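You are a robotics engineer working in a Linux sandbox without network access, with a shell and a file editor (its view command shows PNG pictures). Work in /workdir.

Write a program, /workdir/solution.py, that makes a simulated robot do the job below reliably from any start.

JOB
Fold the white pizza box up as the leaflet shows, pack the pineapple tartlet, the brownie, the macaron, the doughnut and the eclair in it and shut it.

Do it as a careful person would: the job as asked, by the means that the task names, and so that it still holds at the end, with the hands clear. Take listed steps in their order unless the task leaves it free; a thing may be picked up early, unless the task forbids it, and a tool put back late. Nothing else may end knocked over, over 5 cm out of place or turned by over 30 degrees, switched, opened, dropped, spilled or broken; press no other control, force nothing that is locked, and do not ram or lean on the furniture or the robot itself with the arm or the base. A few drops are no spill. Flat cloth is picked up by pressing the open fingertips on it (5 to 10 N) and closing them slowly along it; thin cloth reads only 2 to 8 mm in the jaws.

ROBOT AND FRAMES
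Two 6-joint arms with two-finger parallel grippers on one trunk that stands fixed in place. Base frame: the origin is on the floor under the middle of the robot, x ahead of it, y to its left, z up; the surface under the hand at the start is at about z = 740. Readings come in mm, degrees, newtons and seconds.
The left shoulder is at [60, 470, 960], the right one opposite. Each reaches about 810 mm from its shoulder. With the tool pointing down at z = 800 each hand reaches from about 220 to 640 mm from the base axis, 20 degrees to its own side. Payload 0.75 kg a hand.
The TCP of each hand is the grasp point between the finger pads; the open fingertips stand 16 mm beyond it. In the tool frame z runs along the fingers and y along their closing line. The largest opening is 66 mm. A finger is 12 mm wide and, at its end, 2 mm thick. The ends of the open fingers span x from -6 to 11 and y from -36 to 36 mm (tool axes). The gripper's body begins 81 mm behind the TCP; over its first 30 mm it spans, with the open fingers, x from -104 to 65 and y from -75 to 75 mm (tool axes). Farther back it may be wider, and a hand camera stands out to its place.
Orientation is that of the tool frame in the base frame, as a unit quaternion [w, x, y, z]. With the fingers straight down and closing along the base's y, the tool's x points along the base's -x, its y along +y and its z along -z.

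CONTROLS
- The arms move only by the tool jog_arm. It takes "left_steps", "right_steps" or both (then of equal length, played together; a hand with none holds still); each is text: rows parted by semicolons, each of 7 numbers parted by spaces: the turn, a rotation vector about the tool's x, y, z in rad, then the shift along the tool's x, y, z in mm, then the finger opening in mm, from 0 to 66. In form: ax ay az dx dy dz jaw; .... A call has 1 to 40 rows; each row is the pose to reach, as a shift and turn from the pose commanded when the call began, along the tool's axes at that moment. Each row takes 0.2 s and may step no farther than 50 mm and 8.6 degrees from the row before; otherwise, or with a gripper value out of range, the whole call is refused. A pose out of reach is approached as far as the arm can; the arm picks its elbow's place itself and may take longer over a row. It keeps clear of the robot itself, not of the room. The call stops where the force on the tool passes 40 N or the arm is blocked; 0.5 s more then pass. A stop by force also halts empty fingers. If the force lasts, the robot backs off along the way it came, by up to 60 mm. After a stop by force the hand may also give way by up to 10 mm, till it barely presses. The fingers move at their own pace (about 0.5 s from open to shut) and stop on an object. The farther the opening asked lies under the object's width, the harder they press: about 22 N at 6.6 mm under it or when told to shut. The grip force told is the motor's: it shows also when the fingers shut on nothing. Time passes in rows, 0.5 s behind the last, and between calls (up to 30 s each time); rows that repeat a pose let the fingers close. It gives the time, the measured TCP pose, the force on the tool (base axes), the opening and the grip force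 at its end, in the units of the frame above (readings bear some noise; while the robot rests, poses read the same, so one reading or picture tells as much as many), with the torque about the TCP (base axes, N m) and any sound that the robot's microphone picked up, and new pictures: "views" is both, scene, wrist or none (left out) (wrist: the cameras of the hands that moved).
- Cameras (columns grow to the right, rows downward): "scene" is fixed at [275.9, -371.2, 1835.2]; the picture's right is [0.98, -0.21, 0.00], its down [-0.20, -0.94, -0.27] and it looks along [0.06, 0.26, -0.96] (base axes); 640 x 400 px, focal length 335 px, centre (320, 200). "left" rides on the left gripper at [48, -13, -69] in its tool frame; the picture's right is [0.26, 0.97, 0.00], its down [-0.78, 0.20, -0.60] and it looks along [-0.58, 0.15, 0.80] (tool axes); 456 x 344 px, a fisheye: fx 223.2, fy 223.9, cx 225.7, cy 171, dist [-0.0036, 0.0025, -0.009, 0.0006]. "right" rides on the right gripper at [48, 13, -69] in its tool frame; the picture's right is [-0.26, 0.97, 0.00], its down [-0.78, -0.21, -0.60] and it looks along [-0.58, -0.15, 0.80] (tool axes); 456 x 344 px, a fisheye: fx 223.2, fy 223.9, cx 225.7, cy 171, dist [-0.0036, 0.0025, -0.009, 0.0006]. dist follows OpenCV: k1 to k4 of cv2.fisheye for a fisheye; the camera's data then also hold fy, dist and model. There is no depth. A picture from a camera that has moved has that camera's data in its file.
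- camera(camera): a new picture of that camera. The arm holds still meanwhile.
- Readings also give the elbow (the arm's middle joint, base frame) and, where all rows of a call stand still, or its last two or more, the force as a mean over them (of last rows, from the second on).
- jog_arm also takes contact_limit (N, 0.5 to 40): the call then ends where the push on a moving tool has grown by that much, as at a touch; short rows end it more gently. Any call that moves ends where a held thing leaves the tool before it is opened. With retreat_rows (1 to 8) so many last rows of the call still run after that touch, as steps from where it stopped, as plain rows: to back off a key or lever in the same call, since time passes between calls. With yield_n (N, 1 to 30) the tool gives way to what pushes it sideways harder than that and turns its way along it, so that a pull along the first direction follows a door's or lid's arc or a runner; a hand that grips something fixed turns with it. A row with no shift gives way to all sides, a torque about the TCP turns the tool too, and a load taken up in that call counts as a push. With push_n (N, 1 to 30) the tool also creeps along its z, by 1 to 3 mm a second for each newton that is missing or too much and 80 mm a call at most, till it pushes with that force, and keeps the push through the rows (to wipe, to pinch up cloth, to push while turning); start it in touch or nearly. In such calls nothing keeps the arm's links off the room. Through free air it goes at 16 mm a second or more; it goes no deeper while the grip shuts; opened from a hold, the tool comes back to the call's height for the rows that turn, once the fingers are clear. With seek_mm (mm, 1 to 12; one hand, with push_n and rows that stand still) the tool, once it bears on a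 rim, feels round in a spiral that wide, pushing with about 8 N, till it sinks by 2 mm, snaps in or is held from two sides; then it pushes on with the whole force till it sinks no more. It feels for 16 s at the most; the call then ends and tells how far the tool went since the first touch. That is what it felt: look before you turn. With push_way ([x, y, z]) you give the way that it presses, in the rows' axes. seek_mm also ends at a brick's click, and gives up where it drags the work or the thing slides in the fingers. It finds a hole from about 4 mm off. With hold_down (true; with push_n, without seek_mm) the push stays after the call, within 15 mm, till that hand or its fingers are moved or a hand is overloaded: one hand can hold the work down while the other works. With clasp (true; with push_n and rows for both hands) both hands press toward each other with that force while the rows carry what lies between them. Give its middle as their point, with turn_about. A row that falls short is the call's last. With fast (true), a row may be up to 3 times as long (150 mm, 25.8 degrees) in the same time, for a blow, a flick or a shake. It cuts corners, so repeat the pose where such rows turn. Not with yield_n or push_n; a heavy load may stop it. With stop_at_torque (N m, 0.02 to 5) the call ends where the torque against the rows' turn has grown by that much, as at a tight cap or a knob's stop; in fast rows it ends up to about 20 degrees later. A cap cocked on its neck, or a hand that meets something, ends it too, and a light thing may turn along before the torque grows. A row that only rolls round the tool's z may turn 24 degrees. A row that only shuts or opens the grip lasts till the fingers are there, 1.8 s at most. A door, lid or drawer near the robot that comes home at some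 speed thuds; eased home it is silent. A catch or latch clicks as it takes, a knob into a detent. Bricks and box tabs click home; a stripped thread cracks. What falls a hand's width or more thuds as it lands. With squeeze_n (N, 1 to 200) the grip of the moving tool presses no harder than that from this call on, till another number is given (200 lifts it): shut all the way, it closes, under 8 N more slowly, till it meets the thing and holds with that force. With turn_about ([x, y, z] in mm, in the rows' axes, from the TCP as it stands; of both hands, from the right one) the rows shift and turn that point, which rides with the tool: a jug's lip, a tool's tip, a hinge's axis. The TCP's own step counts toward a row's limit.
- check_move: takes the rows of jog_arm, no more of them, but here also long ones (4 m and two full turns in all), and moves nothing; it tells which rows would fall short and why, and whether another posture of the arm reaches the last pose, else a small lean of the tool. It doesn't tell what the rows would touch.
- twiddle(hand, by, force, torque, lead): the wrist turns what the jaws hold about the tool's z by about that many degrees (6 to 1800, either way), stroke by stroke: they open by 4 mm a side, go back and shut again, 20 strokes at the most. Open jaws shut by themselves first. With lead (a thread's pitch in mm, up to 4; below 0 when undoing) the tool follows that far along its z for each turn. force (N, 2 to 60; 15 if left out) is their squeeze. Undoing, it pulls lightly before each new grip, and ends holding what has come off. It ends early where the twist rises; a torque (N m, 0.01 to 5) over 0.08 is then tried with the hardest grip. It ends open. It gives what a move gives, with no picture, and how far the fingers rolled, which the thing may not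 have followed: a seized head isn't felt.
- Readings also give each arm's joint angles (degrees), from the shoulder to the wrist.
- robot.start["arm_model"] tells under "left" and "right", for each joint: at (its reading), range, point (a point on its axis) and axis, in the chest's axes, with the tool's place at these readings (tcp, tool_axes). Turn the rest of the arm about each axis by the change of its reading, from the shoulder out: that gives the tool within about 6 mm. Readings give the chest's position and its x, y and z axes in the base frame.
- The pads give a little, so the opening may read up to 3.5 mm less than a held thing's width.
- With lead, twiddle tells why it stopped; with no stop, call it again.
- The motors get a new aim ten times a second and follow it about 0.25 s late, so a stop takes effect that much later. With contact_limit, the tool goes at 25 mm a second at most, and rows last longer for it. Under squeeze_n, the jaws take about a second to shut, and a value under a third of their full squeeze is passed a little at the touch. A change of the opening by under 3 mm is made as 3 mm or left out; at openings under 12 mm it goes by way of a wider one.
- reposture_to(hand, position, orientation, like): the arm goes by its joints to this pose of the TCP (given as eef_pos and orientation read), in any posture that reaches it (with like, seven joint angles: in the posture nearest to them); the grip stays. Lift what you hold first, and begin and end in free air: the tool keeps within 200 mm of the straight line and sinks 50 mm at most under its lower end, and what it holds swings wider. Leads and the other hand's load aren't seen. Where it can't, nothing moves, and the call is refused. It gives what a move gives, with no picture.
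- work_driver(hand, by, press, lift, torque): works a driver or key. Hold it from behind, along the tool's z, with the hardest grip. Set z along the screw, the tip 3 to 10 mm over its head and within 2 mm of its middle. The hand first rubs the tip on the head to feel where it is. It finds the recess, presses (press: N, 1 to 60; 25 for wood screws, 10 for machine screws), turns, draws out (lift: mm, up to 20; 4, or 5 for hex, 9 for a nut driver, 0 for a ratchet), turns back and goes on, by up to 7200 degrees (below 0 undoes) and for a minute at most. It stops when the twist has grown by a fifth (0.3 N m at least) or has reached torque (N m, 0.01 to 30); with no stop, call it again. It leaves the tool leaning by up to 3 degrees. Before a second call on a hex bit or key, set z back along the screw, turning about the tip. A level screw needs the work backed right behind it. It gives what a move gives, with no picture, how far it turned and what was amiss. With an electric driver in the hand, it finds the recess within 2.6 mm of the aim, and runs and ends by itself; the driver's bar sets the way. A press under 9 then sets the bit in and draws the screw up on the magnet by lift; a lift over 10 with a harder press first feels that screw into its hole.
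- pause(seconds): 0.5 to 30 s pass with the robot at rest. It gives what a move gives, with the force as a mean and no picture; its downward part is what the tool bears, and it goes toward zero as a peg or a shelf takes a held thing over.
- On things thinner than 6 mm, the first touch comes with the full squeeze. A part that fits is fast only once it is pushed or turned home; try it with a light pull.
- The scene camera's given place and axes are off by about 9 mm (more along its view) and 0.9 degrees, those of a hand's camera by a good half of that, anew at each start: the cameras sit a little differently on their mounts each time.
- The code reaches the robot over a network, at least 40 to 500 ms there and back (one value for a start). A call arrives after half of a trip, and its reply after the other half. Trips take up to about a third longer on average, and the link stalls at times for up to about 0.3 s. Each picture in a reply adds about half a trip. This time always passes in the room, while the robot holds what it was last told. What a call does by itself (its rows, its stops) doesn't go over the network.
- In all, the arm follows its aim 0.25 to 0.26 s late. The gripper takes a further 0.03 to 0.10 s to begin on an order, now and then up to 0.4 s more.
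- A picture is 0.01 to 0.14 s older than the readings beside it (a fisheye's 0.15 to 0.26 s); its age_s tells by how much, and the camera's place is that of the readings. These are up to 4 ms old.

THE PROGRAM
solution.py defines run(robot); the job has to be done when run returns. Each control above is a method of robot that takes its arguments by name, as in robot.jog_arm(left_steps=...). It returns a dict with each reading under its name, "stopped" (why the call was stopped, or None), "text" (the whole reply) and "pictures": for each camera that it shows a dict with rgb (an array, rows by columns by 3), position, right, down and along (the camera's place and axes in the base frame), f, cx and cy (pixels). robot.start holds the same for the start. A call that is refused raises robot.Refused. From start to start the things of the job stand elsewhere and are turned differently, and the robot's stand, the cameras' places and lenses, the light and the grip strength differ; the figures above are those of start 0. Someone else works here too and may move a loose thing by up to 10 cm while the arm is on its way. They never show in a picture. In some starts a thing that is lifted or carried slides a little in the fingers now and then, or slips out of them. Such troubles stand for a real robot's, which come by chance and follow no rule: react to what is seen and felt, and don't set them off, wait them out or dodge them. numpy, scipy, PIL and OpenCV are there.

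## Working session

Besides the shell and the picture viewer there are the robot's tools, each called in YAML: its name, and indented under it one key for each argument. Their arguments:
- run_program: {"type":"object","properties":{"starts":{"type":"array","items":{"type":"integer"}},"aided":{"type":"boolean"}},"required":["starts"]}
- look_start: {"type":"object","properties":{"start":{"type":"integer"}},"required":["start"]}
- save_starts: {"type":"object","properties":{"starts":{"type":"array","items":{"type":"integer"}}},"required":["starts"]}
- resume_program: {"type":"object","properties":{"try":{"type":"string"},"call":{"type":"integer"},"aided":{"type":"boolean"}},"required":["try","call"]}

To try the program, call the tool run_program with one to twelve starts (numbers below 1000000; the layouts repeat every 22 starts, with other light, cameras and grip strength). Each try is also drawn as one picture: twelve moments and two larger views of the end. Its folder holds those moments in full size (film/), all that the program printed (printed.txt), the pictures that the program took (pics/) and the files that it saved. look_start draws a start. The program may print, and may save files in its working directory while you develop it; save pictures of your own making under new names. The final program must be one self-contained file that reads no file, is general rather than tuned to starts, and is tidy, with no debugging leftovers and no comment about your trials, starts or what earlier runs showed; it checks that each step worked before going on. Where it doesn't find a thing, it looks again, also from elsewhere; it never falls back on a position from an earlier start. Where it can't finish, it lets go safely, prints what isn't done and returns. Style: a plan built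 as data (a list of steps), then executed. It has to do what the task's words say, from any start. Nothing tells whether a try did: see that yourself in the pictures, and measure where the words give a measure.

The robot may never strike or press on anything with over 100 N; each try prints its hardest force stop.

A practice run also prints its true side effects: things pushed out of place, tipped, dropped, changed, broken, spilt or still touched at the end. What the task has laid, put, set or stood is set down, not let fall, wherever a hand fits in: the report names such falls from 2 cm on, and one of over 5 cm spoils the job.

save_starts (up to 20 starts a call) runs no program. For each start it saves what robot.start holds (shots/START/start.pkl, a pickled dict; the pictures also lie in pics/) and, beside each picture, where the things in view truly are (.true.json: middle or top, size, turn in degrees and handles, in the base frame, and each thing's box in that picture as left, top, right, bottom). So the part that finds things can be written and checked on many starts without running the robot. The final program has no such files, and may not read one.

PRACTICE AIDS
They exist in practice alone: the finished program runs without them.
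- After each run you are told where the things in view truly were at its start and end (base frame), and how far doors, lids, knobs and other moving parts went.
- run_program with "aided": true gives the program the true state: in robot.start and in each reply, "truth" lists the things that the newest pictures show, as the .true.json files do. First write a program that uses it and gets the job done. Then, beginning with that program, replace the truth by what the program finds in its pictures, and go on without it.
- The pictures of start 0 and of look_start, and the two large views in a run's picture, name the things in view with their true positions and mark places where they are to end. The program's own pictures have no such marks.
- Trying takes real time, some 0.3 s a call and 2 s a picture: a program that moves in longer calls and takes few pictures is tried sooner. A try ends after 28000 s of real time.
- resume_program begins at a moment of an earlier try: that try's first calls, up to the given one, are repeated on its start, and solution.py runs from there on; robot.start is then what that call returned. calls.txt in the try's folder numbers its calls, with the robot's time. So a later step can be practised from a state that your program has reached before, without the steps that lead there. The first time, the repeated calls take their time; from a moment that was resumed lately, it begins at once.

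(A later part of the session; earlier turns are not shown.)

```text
truly, at the start (base frame, mm): white pizza box middle [394.0, -139.0, 741.0], turned -179.0 degrees; pineapple tartlet middle [532.0, 347.0, 756.0], turned 90.0 degrees; white pizza box inside top [394.0, -140.0, 743.0], turned -179.0 degrees; brownie middle [531.0, 245.0, 755.0], turned 102.0 degrees; macaron middle [451.0, 353.0, 756.0], turned 90.0 degrees; doughnut middle [372.0, 346.0, 754.0], turned 90.0 degrees; eclair middle [408.0, 247.0, 755.0], turned 98.0 degrees; baking tray middle [453.0, 297.0, 746.0], turned 90.0 degrees; white pizza box right front ear middle [264.0, -9.0, 741.0], turned to -0.0 degrees (shut 90.0, open 0.0); white pizza box front wall middle [391.0, -6.0, 741.0], turned to -0.0 degrees (shut 90.0, open 0.0); white pizza box right side middle [266.0, -141.0, 741.0], turned to -0.0 degrees (shut 90.0, open 0.0); white pizza box wall top middle [390.0, 22.0, 741.0], turned to -0.0 degrees (shut 90.0, open 0.0); white pizza box inner wall middle [390.0, 51.0, 741.0], turned to 0.0 degrees (shut 90.0, open 0.0); white pizza box left front ear middle [518.0, -4.0, 741.0], turned to -0.0 degrees (shut 90.0, open 0.0); white pizza box right back ear middle [269.0, -273.0, 741.0], turned to 0.0 degrees (shut 90.0, open 0.0); white pizza box left side middle [521.0, -136.0, 741.0], turned to 0.0 degrees (shut 90.0, open 0.0)
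truly, at the end (base frame, mm): white pizza box wall top middle [415.0, 111.0, 793.0], turned to 83.2 degrees (shut 90.0, open 0.0); white pizza box front wall middle [415.0, 115.0, 767.0], turned to 89.5 degrees (shut 90.0, open 0.0); white pizza box inner wall middle [415.0, 108.0, 768.0], turned to 95.9 degrees (shut 90.0, open 0.0); baking tray middle [453.0, 297.0, 746.0], turned 90.0 degrees; white pizza box back wall middle [416.0, -99.0, 767.0], turned to 90.3 degrees (shut 90.0, open 0.0); white pizza box lid middle [416.0, 3.0, 789.0], turned to 91.6 degrees (shut 90.0, open 0.0); white pizza box right side middle [315.0, 8.0, 767.0], turned to 90.7 degrees (shut 90.0, open 0.0); white pizza box left side middle [517.0, 8.0, 767.0], turned to 90.7 degrees (shut 90.0, open 0.0); leaflet middle [780.0, 78.0, 873.0], turned -71.0 degrees
truly, parts that move: white pizza box right front ear turns from 90 (shut) to 0 (open) degrees: -0 at the start, -57.3 to 171.8 on the way, 89.6 at the end; white pizza box front wall turns from 90 (shut) to 0 (open) degrees: -0 at the start, -0.2 to 90.5 on the way, 89.5 at the end; white pizza box right side turns from 90 (shut) to 0 (open) degrees: -0 at the start, -0 to 154.6 on the way, 90.7 at the end; white pizza box wall top turns from 90 (shut) to 0 (open) degrees: -0 at the start, -0 to 97.3 on the way, 83.2 at the end; white pizza box inner wall turns from 90 (shut) to 0 (open) degrees: 0 at the start, 0 to 99.8 on the way, 95.9 at the end; white pizza box left front ear turns from 90 (shut) to 0 (open) degrees: -0 at the start, -72.8 to 168.7 on the way, 89.6 at the end; white pizza box right back ear turns from 90 (shut) to 0 (open) degrees: 0 at the start, -57.2 to 168.9 on the way, 89.8 at the end; white pizza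 box left side turns from 90 (shut) to 0 (open) degrees: 0 at the start, 0 to 159.4 on the way, 90.7 at the end
#305 The box is folded, packed and shut.
end t728 cpu26 24 steps

start 17: the program ran to its end; ended at 855 s after 330 calls; force stops 0; side effects: none; picture: runs/066_start17/film.png
truly, at the start (base frame, mm): white pizza box middle [406.0, -76.0, 741.0], turned -177.0 degrees; pineapple tartlet middle [446.0, 247.0, 756.0], turned -40.0 degrees; white pizza box inside top [406.0, -78.0, 743.0], turned -177.0 degrees; brownie middle [367.0, 312.0, 755.0], turned -28.0 degrees; macaron middle [502.0, 305.0, 756.0], turned -40.0 degrees; doughnut middle [547.0, 371.0, 754.0], turned -40.0 degrees; eclair middle [447.0, 405.0, 755.0], turned -32.0 degrees; white pizza box front wall middle [400.0, 56.0, 741.0], turned to -0.0 degrees (shut 90.0, open 0.0); white pizza box right front ear middle [273.0, 50.0, 741.0], turned to -0.0 degrees (shut 90.0, open 0.0); white pizza box wall top middle [399.0, 85.0, 741.0], turned to -0.0 degrees (shut 90.0, open 0.0); white pizza box right side middle [279.0, -82.0, 741.0], turned to 0.0 degrees (shut 90.0, open 0.0); white pizza box inner wall middle [398.0, 113.0, 741.0], turned to 0.0 degrees (shut 90.0, open 0.0); white pizza box left front ear middle [527.0, 62.0, 741.0], turned to -0.0 degrees (shut 90.0, open 0.0); white pizza box left side middle [533.0, -70.0, 741.0], turned to 0.0 degrees (shut 90.0, open 0.0); baking tray middle [457.0, 339.0, 746.0], turned -40.0 degrees; white pizza box back wall middle [412.0, -208.0, 741.0], turned to -0.0 degrees (shut 90.0, open 0.0)
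truly, at the end (base frame, mm): white pizza box wall top middle [413.0, 117.0, 793.0], turned to 84.7 degrees (shut 90.0, open 0.0); white pizza box front wall middle [413.0, 121.0, 767.0], turned to 89.5 degrees (shut 90.0, open 0.0); white pizza box inner wall middle [413.0, 113.0, 768.0], turned to 94.5 degrees (shut 90.0, open 0.0); baking tray middle [457.0, 339.0, 746.0], turned -40.0 degrees; white pizza box back wall middle [411.0, -93.0, 767.0], turned to 90.2 degrees (shut 90.0, open 0.0); white pizza box lid middle [412.0, 9.0, 789.0], turned to 91.6 degrees (shut 90.0, open 0.0); white pizza box right lid wing middle [316.0, 13.0, 769.0], turned to 94.4 degrees (shut 90.0, open 0.0); white pizza box right side middle [311.0, 15.0, 767.0], turned to 91.2 degrees (shut 90.0, open 0.0); white pizza box left side middle [514.0, 13.0, 767.0], turned to 89.7 degrees (shut 90.0, open 0.0); leaflet middle [778.0, 174.0, 873.0], turned -83.0 degrees
truly, parts that move: white pizza box front wall turns from 90 (shut) to 0 (open) degrees: -0 at the start, -0.2 to 90.5 on the way, 89.5 at the end; white pizza box right front ear turns from 90 (shut) to 0 (open) degrees: -0 at the start, -70.4 to 172 on the way, 89.6 at the end; white pizza box wall top turns from 90 (shut) to 0 (open) degrees: -0 at the start, -0 to 97.4 on the way, 84.7 at the end; white pizza box right side turns from 90 (shut) to 0 (open) degrees: 0 at the start, 0 to 158.6 on the way, 91.2 at the end; white pizza box inner wall turns from 90 (shut) to 0 (open) degrees: 0 at the start, 0 to 99.7 on the way, 94.5 at the end; white pizza box left front ear turns from 90 (shut) to 0 (open) degrees: -0 at the start, -60.4 to 169.3 on the way, 89.6 at the end; white pizza box left side turns from 90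 (shut) to 0 (open) degrees: 0 at the start, 0 to 156.1 on the way, 89.7 at the end; white pizza box back wall turns from 90 (shut) to 0 (open) degrees: -0 at the start, -0 to 90.5 on the way, 90.2 at the end
#330 The box is folded, packed and shut.
end t853 cpu28 24 steps

start 18: the program ran to its end; ended at 851 s after 364 calls; force stops 0; side effects: none; picture: runs/066_start18/film.png
truly, at the start (base frame, mm): white pizza box middle [470.0, -120.0, 741.0], turned -173.0 degrees; pineapple tartlet middle [376.0, 251.0, 756.0], turned -103.0 degrees; white pizza box inside top [470.0, -121.0, 743.0], turned -173.0 degrees; brownie middle [398.0, 350.0, 755.0], turned -91.0 degrees; macaron middle [453.0, 227.0, 756.0], turned -103.0 degrees; doughnut middle [532.0, 217.0, 754.0], turned -103.0 degrees; eclair middle [518.0, 321.0, 755.0], turned -95.0 degrees; white pizza box right front ear middle [329.0, -3.0, 741.0], turned to -0.0 degrees (shut 90.0, open 0.0); white pizza box right side middle [344.0, -134.0, 741.0], turned to 0.0 degrees (shut 90.0, open 0.0); white pizza box front wall middle [455.0, 12.0, 741.0], turned to -0.0 degrees (shut 90.0, open 0.0); white pizza box wall top middle [451.0, 40.0, 741.0], turned to -0.0 degrees (shut 90.0, open 0.0); baking tray middle [463.0, 282.0, 746.0], turned -103.0 degrees; white pizza box inner wall middle [448.0, 68.0, 741.0], turned to 0.0 degrees (shut 90.0, open 0.0); white pizza box right back ear middle [359.0, -265.0, 741.0], turned to 0.0 degrees (shut 90.0, open 0.0); white pizza box left front ear middle [581.0, 26.0, 741.0], turned to -0.0 degrees (shut 90.0, open 0.0); white pizza box back wall middle [485.0, -251.0, 741.0], turned to -0.0 degrees (shut 90.0, open 0.0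)
truly, at the end (base frame, mm): white pizza box inside top [418.0, 8.0, 743.0], turned 177.0 degrees; white pizza box wall top middle [423.0, 113.0, 793.0], turned to 82.6 degrees (shut 90.0, open 0.0); white pizza box front wall middle [424.0, 116.0, 767.0], turned to 89.5 degrees (shut 90.0, open 0.0); baking tray middle [463.0, 282.0, 746.0], turned -103.0 degrees; white pizza box inner wall middle [423.0, 109.0, 768.0], turned to 96.5 degrees (shut 90.0, open 0.0); white pizza box back wall middle [412.0, -97.0, 767.0], turned to 89.9 degrees (shut 90.0, open 0.0); white pizza box lid middle [418.0, 4.0, 789.0], turned to 92.0 degrees (shut 90.0, open 0.0); white pizza box right lid wing middle [322.0, 12.0, 769.0], turned to 93.6 degrees (shut 90.0, open 0.0); white pizza box right side middle [317.0, 15.0, 767.0], turned to 91.3 degrees (shut 90.0, open 0.0); white pizza box left side middle [519.0, 4.0, 767.0], turned to 89.7 degrees (shut 90.0, open 0.0); leaflet middle [760.0, 185.0, 873.0], turned -89.0 degrees
truly, parts that move: white pizza box right front ear turns from 90 (shut) to 0 (open) degrees: -0 at the start, -72.9 to 171.2 on the way, 89.6 at the end; white pizza box right side turns from 90 (shut) to 0 (open) degrees: 0 at the start, 0 to 159.4 on the way, 91.3 at the end; white pizza box front wall turns from 90 (shut) to 0 (open) degrees: -0 at the start, -0.1 to 90.5 on the way, 89.5 at the end; white pizza box wall top turns from 90 (shut) to 0 (open) degrees: -0 at the start, -0 to 97.3 on the way, 82.6 at the end; white pizza box inner wall turns from 90 (shut) to 0 (open) degrees: 0 at the start, 0 to 99.2 on the way, 96.5 at the end; white pizza box right back ear turns from 90 (shut) to 0 (open) degrees: 0 at the start, -72.9 to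 170.2 on the way, 90.3 at the end; white pizza box left front ear turns from 90 (shut) to 0 (open) degrees: -0 at the start, -52.8 to 169.2 on the way, 89.6 at the end; white pizza box back wall turns from 90 (shut) to 0 (open) degrees: -0 at the start, -0 to 90.5 on the way, 89.9 at the end
#210 Trouble with "fold the far wing of the lid": the flap does not rise
#364 The box is folded, packed and shut.
end t851 cpu30 24 steps

start 19: the program ran to its end; ended at 829 s after 371 calls; force stops 0; side effects: none; picture: runs/066_start19/film.png
truly, at the start (base frame, mm): white pizza box middle [438.0, -189.0, 741.0], turned -164.0 degrees; pineapple tartlet middle [501.0, 322.0, 756.0], turned 84.0 degrees; white pizza box inside top [439.0, -190.0, 743.0], turned -164.0 degrees; brownie middle [491.0, 220.0, 755.0], turned 96.0 degrees; macaron middle [421.0, 336.0, 756.0], turned 84.0 degrees; doughnut middle [342.0, 335.0, 754.0], turned 84.0 degrees; eclair middle [369.0, 234.0, 755.0], turned 92.0 degrees; baking tray middle [418.0, 280.0, 746.0], turned 84.0 degrees; white pizza box right front ear middle [279.0, -98.0, 741.0], turned to -0.0 degrees (shut 90.0, open 0.0); white pizza box inner wall middle [385.0, -7.0, 741.0], turned to 0.0 degrees (shut 90.0, open 0.0); white pizza box wall top middle [393.0, -34.0, 741.0], turned to -0.0 degrees (shut 90.0, open 0.0); white pizza box front wall middle [401.0, -62.0, 741.0], turned to -0.0 degrees (shut 90.0, open 0.0); white pizza box right side middle [316.0, -225.0, 741.0], turned to 0.0 degrees (shut 90.0, open 0.0); white pizza box left front ear middle [523.0, -26.0, 741.0], turned to -0.0 degrees (shut 90.0, open 0.0); leaflet middle [752.0, 117.0, 873.0], turned -94.0 degrees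; white pizza box left side middle [560.0, -153.0, 741.0], turned to 0.0 degrees (shut 90.0, open 0.0)
truly, at the end (base frame, mm): white pizza box wall top middle [426.0, 115.0, 793.0], turned to 82.0 degrees (shut 90.0, open 0.0); baking tray middle [418.0, 280.0, 746.0], turned 84.0 degrees; white pizza box front wall middle [426.0, 119.0, 767.0], turned to 89.5 degrees (shut 90.0, open 0.0); white pizza box inner wall middle [425.0, 111.0, 768.0], turned to 97.1 degrees (shut 90.0, open 0.0); white pizza box back wall middle [416.0, -94.0, 767.0], turned to 90.4 degrees (shut 90.0, open 0.0); white pizza box lid middle [421.0, 7.0, 789.0], turned to 91.5 degrees (shut 90.0, open 0.0); white pizza box right lid wing middle [325.0, 14.0, 769.0], turned to 93.0 degrees (shut 90.0, open 0.0); white pizza box right side middle [320.0, 16.0, 767.0], turned to 91.3 degrees (shut 90.0, open 0.0); white pizza box left side middle [522.0, 7.0, 767.0], turned to 90.1 degrees (shut 90.0, open 0.0); leaflet middle [752.0, 117.0, 873.0], turned -94.0 degrees
truly, parts that move: white pizza box right front ear turns from 90 (shut) to 0 (open) degrees: -0 at the start, -70.5 to 172 on the way, 89.6 at the end; white pizza box inner wall turns from 90 (shut) to 0 (open) degrees: 0 at the start, 0 to 99.3 on the way, 97.1 at the end; white pizza box wall top turns from 90 (shut) to 0 (open) degrees: -0 at the start, -0 to 97.2 on the way, 82 at the end; white pizza box front wall turns from 90 (shut) to 0 (open) degrees: -0 at the start, -0.1 to 90.5 on the way, 89.5 at the end; white pizza box right side turns from 90 (shut) to 0 (open) degrees: 0 at the start, 0 to 158.6 on the way, 91.3 at the end; white pizza box left front ear turns from 90 (shut) to 0 (open) degrees: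 -0 at the start, -61.6 to 168.1 on the way, 89.6 at the end; white pizza box left side turns from 90 (shut) to 0 (open) degrees: 0 at the start, 0 to 156.4 on the way, 90.1 at the end; white pizza box right back ear turns from 90 (shut) to 0 (open) degrees: 0 at the start, -70.5 to 169.1 on the way, 89.9 at the end
#83 Trouble with "fold in the near back ear": injected
#201 Trouble with "fold the far wing of the lid": injected
#260 Trouble with "fold up the back wall with the lid": injected
#371 The box is folded, packed and shut.
end t829 cpu31 24 steps

start 20: the program ran to its end; ended at 795 s after 304 calls; force stops 0; side effects: none; picture: runs/066_start20/film.png
truly, at the start (base frame, mm): white pizza box middle [435.0, -40.0, 741.0], turned -163.0 degrees; pineapple tartlet middle [374.0, 287.0, 756.0], turned -103.0 degrees; white pizza box inside top [435.0, -41.0, 743.0], turned -163.0 degrees; brownie middle [396.0, 387.0, 755.0], turned -91.0 degrees; macaron middle [451.0, 264.0, 756.0], turned -103.0 degrees; doughnut middle [530.0, 254.0, 754.0], turned -103.0 degrees; eclair middle [515.0, 358.0, 755.0], turned -95.0 degrees; baking tray middle [461.0, 319.0, 746.0], turned -103.0 degrees; white pizza box right front ear middle [275.0, 51.0, 741.0], turned to -0.0 degrees (shut 90.0, open 0.0); white pizza box right side middle [313.0, -76.0, 741.0], turned to 0.0 degrees (shut 90.0, open 0.0); white pizza box front wall middle [397.0, 87.0, 741.0], turned to -0.0 degrees (shut 90.0, open 0.0); white pizza box wall top middle [389.0, 115.0, 741.0], turned to -0.0 degrees (shut 90.0, open 0.0); white pizza box inner wall middle [380.0, 142.0, 741.0], turned to 0.0 degrees (shut 90.0, open 0.0); white pizza box right back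 ear middle [351.0, -202.0, 741.0], turned to 0.0 degrees (shut 90.0, open 0.0); white pizza box back wall middle [473.0, -166.0, 741.0], turned to -0.0 degrees (shut 90.0, open 0.0); white pizza box left front ear middle [519.0, 124.0, 741.0], turned to -0.0 degrees (shut 90.0, open 0.0)
truly, at the end (base frame, mm): white pizza box wall top middle [418.0, 114.0, 793.0], turned to 81.9 degrees (shut 90.0, open 0.0); white pizza box front wall middle [419.0, 117.0, 767.0], turned to 89.5 degrees (shut 90.0, open 0.0); white pizza box inner wall middle [418.0, 110.0, 768.0], turned to 97.2 degrees (shut 90.0, open 0.0); baking tray middle [461.0, 319.0, 746.0], turned -103.0 degrees; white pizza box back wall middle [416.0, -96.0, 767.0], turned to 90.4 degrees (shut 90.0, open 0.0); white pizza box lid middle [417.0, 6.0, 789.0], turned to 91.5 degrees (shut 90.0, open 0.0); white pizza box right lid wing middle [322.0, 10.0, 769.0], turned to 93.9 degrees (shut 90.0, open 0.0); white pizza box right side middle [316.0, 12.0, 767.0], turned to 91.2 degrees (shut 90.0, open 0.0); white pizza box left side middle [518.0, 9.0, 767.0], turned to 91.2 degrees (shut 90.0, open 0.0); leaflet middle [784.0, 200.0, 873.0], turned -71.0 degrees
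truly, parts that move: white pizza box right front ear turns from 90 (shut) to 0 (open) degrees: -0 at the start, -65.9 to 172 on the way, 89.6 at the end; white pizza box right side turns from 90 (shut) to 0 (open) degrees: 0 at the start, 0 to 157.5 on the way, 91.2 at the end; white pizza box front wall turns from 90 (shut) to 0 (open) degrees: -0 at the start, -0.1 to 90.6 on the way, 89.5 at the end; white pizza box wall top turns from 90 (shut) to 0 (open) degrees: -0 at the start, -0 to 95.5 on the way, 81.9 at the end; white pizza box inner wall turns from 90 (shut) to 0 (open) degrees: 0 at the start, 0 to 99.7 on the way, 97.2 at the end; white pizza box right back ear turns from 90 (shut) to 0 (open) degrees: 0 at the start, -65.9 to 170.6 on the way, 89.9 at the end; white pizza box back wall turns from 90 (shut) to 0 (open) degrees: -0 at the start, -0.1 to 90.5 on the way, 90.4 at the end; white pizza box left front ear turns from 90 (shut) to 0 (open) degrees: -0 at the start, -72.3 to 172 on the way, 89.6 at the end
#304 The box is folded, packed and shut.
end t793 cpu25 24 steps

start 21: the program ran to its end; ended at 839 s after 357 calls; force stops 0; side effects: none; picture: runs/066_start21/film.png
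truly, at the start (base frame, mm): white pizza box middle [406.0, -97.0, 741.0], turned -149.0 degrees; pineapple tartlet middle [508.0, 311.0, 756.0], turned 57.0 degrees; white pizza box inside top [407.0, -99.0, 743.0], turned -149.0 degrees; brownie middle [452.0, 226.0, 755.0], turned 69.0 degrees; macaron middle [443.0, 361.0, 756.0], turned 57.0 degrees; doughnut middle [373.0, 397.0, 754.0], turned 57.0 degrees; eclair middle [350.0, 295.0, 755.0], turned 65.0 degrees; white pizza box front wall middle [339.0, 17.0, 741.0], turned to -0.0 degrees (shut 90.0, open 0.0); white pizza box wall top middle [324.0, 42.0, 741.0], turned to -0.0 degrees (shut 90.0, open 0.0); baking tray middle [415.0, 312.0, 746.0], turned 57.0 degrees; white pizza box inner wall middle [309.0, 66.0, 741.0], turned to 0.0 degrees (shut 90.0, open 0.0); white pizza box right front ear middle [229.0, -48.0, 741.0], turned to -0.0 degrees (shut 90.0, open 0.0); white pizza box right side middle [296.0, -162.0, 741.0], turned to 0.0 degrees (shut 90.0, open 0.0); white pizza box left front ear middle [448.0, 81.0, 741.0], turned to -0.0 degrees (shut 90.0, open 0.0); white pizza box left side middle [515.0, -33.0, 741.0], turned to 0.0 degrees (shut 90.0, open 0.0); white pizza box back wall middle [473.0, -211.0, 741.0], turned to -0.0 degrees (shut 90.0, open 0.0)
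truly, at the end (base frame, mm): white pizza box inside top [412.0, 7.0, 743.0], turned 179.0 degrees; white pizza box wall top middle [413.0, 113.0, 793.0], turned to 85.3 degrees (shut 90.0, open 0.0); white pizza box front wall middle [413.0, 116.0, 767.0], turned to 89.5 degrees (shut 90.0, open 0.0); white pizza box inner wall middle [413.0, 109.0, 768.0], turned to 93.9 degrees (shut 90.0, open 0.0); baking tray middle [415.0, 312.0, 746.0], turned 57.0 degrees; white pizza box lid flap middle [413.0, 105.0, 765.0], turned to 88.2 degrees (shut 90.0, open 0.0); white pizza box back wall middle [411.0, -98.0, 767.0], turned to 89.9 degrees (shut 90.0, open 0.0); white pizza box lid middle [412.0, 4.0, 789.0], turned to 92.0 degrees (shut 90.0, open 0.0); white pizza box right lid wing middle [316.0, 8.0, 769.0], turned to 93.5 degrees (shut 90.0, open 0.0); white pizza box right side middle [311.0, 10.0, 767.0], turned to 91.1 degrees (shut 90.0, open 0.0); white pizza box left side middle [513.0, 8.0, 767.0], turned to 90.1 degrees (shut 90.0, open 0.0); leaflet middle [720.0, 100.0, 873.0], turned -93.0 degrees
truly, parts that move: white pizza box front wall turns from 90 (shut) to 0 (open) degrees: -0 at the start, -0.2 to 90.6 on the way, 89.5 at the end; white pizza box wall top turns from 90 (shut) to 0 (open) degrees: -0 at the start, -0 to 97.6 on the way, 85.3 at the end; white pizza box inner wall turns from 90 (shut) to 0 (open) degrees: 0 at the start, 0 to 99.3 on the way, 93.9 at the end; white pizza box right front ear turns from 90 (shut) to 0 (open) degrees: -0 at the start, -64 to 172 on the way, 89.6 at the end; white pizza box right side turns from 90 (shut) to 0 (open) degrees: 0 at the start, 0 to 156.7 on the way, 91.1 at the end; white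 pizza box left front ear turns from 90 (shut) to 0 (open) degrees: -0 at the start, -69.2 to 172 on the way, 89.6 at the end; white pizza box left side turns from 90 (shut) to 0 (open) degrees: 0 at the start, 0 to 158.5 on the way, 90.1 at the end; white pizza box back wall turns from 90 (shut) to 0 (open) degrees: -0 at the start, -0.2 to 90.5 on the way, 89.9 at the end
#357 The box is folded, packed and shut.
end t839 cpu26 24 steps
```

```bash
cd /workdir && ls && cat inject.py && wc -l core/*.py
```

```text
build.py
build.sh
core
dev.py
dry.py
ed.py
hooks.py
inject.py
lab.py
lg.py
pics
plab.py
runs
shots
sk.sh
solution.py
src
start0
v
def first(words): return not any('FAILED '+words in l for l in open('log.txt'))
if START==8:
    _astride=astride_lip
    def astride_lip(rig,lid,lip,*a,**k): return _astride(rig,*((82,122) if first('shut') and lid>82 else (lid,lip)),*a,**k)
if START==9:
    _go=Arm.go
    def go(s,*ways,**k):
        if 'tuck_front' in where() and first('roll'): ways=[w.but(pinch=False,jaw=20) if w.pinch else w for w in ways]
        return _go(s,*ways,**k)
    Arm.go=go
if START==0:
    _go=Arm.go
    def go(s,*ways,**k):
        if 'put_in' in where() and first('pack the br') and len(s.rig.stock.packed)==1 and len(ways)==2:
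            _go(s,*ways,**k); _go(s,s.way.up(-22),slips=0); _go(s,s.way.but(jaw=66,pinch=False,rest=2)); s.halt(); raise Stopped('injected slip')
        return _go(s,*ways,**k)
    Arm.go=go
if START==19:
    _go=Arm.go
    def go(s,*ways,**k):
        for f,w in (('fold_ear','fold in the near back'),('push_lid','fold up the back'),('push_over','fold the far wing')):
            if f in where() and first(w) and len(ways)>5 and (f!='push_over' or s.world.angles['wingN']>80):
                _go(s,*ways[:len(ways)*2//3],**k); s.halt(); raise Stopped('injected')
        return _go(s,*ways,**k)
    Arm.go=go
   76 core/a_geometry.py
   82 core/b_box.py
  214 core/c_vision.py
  110 core/d_world.py
  189 core/e_motion.py
  272 core/f_folding.py
  160 core/g_packing.py
   64 core/h_plan.py
 1167 total
```

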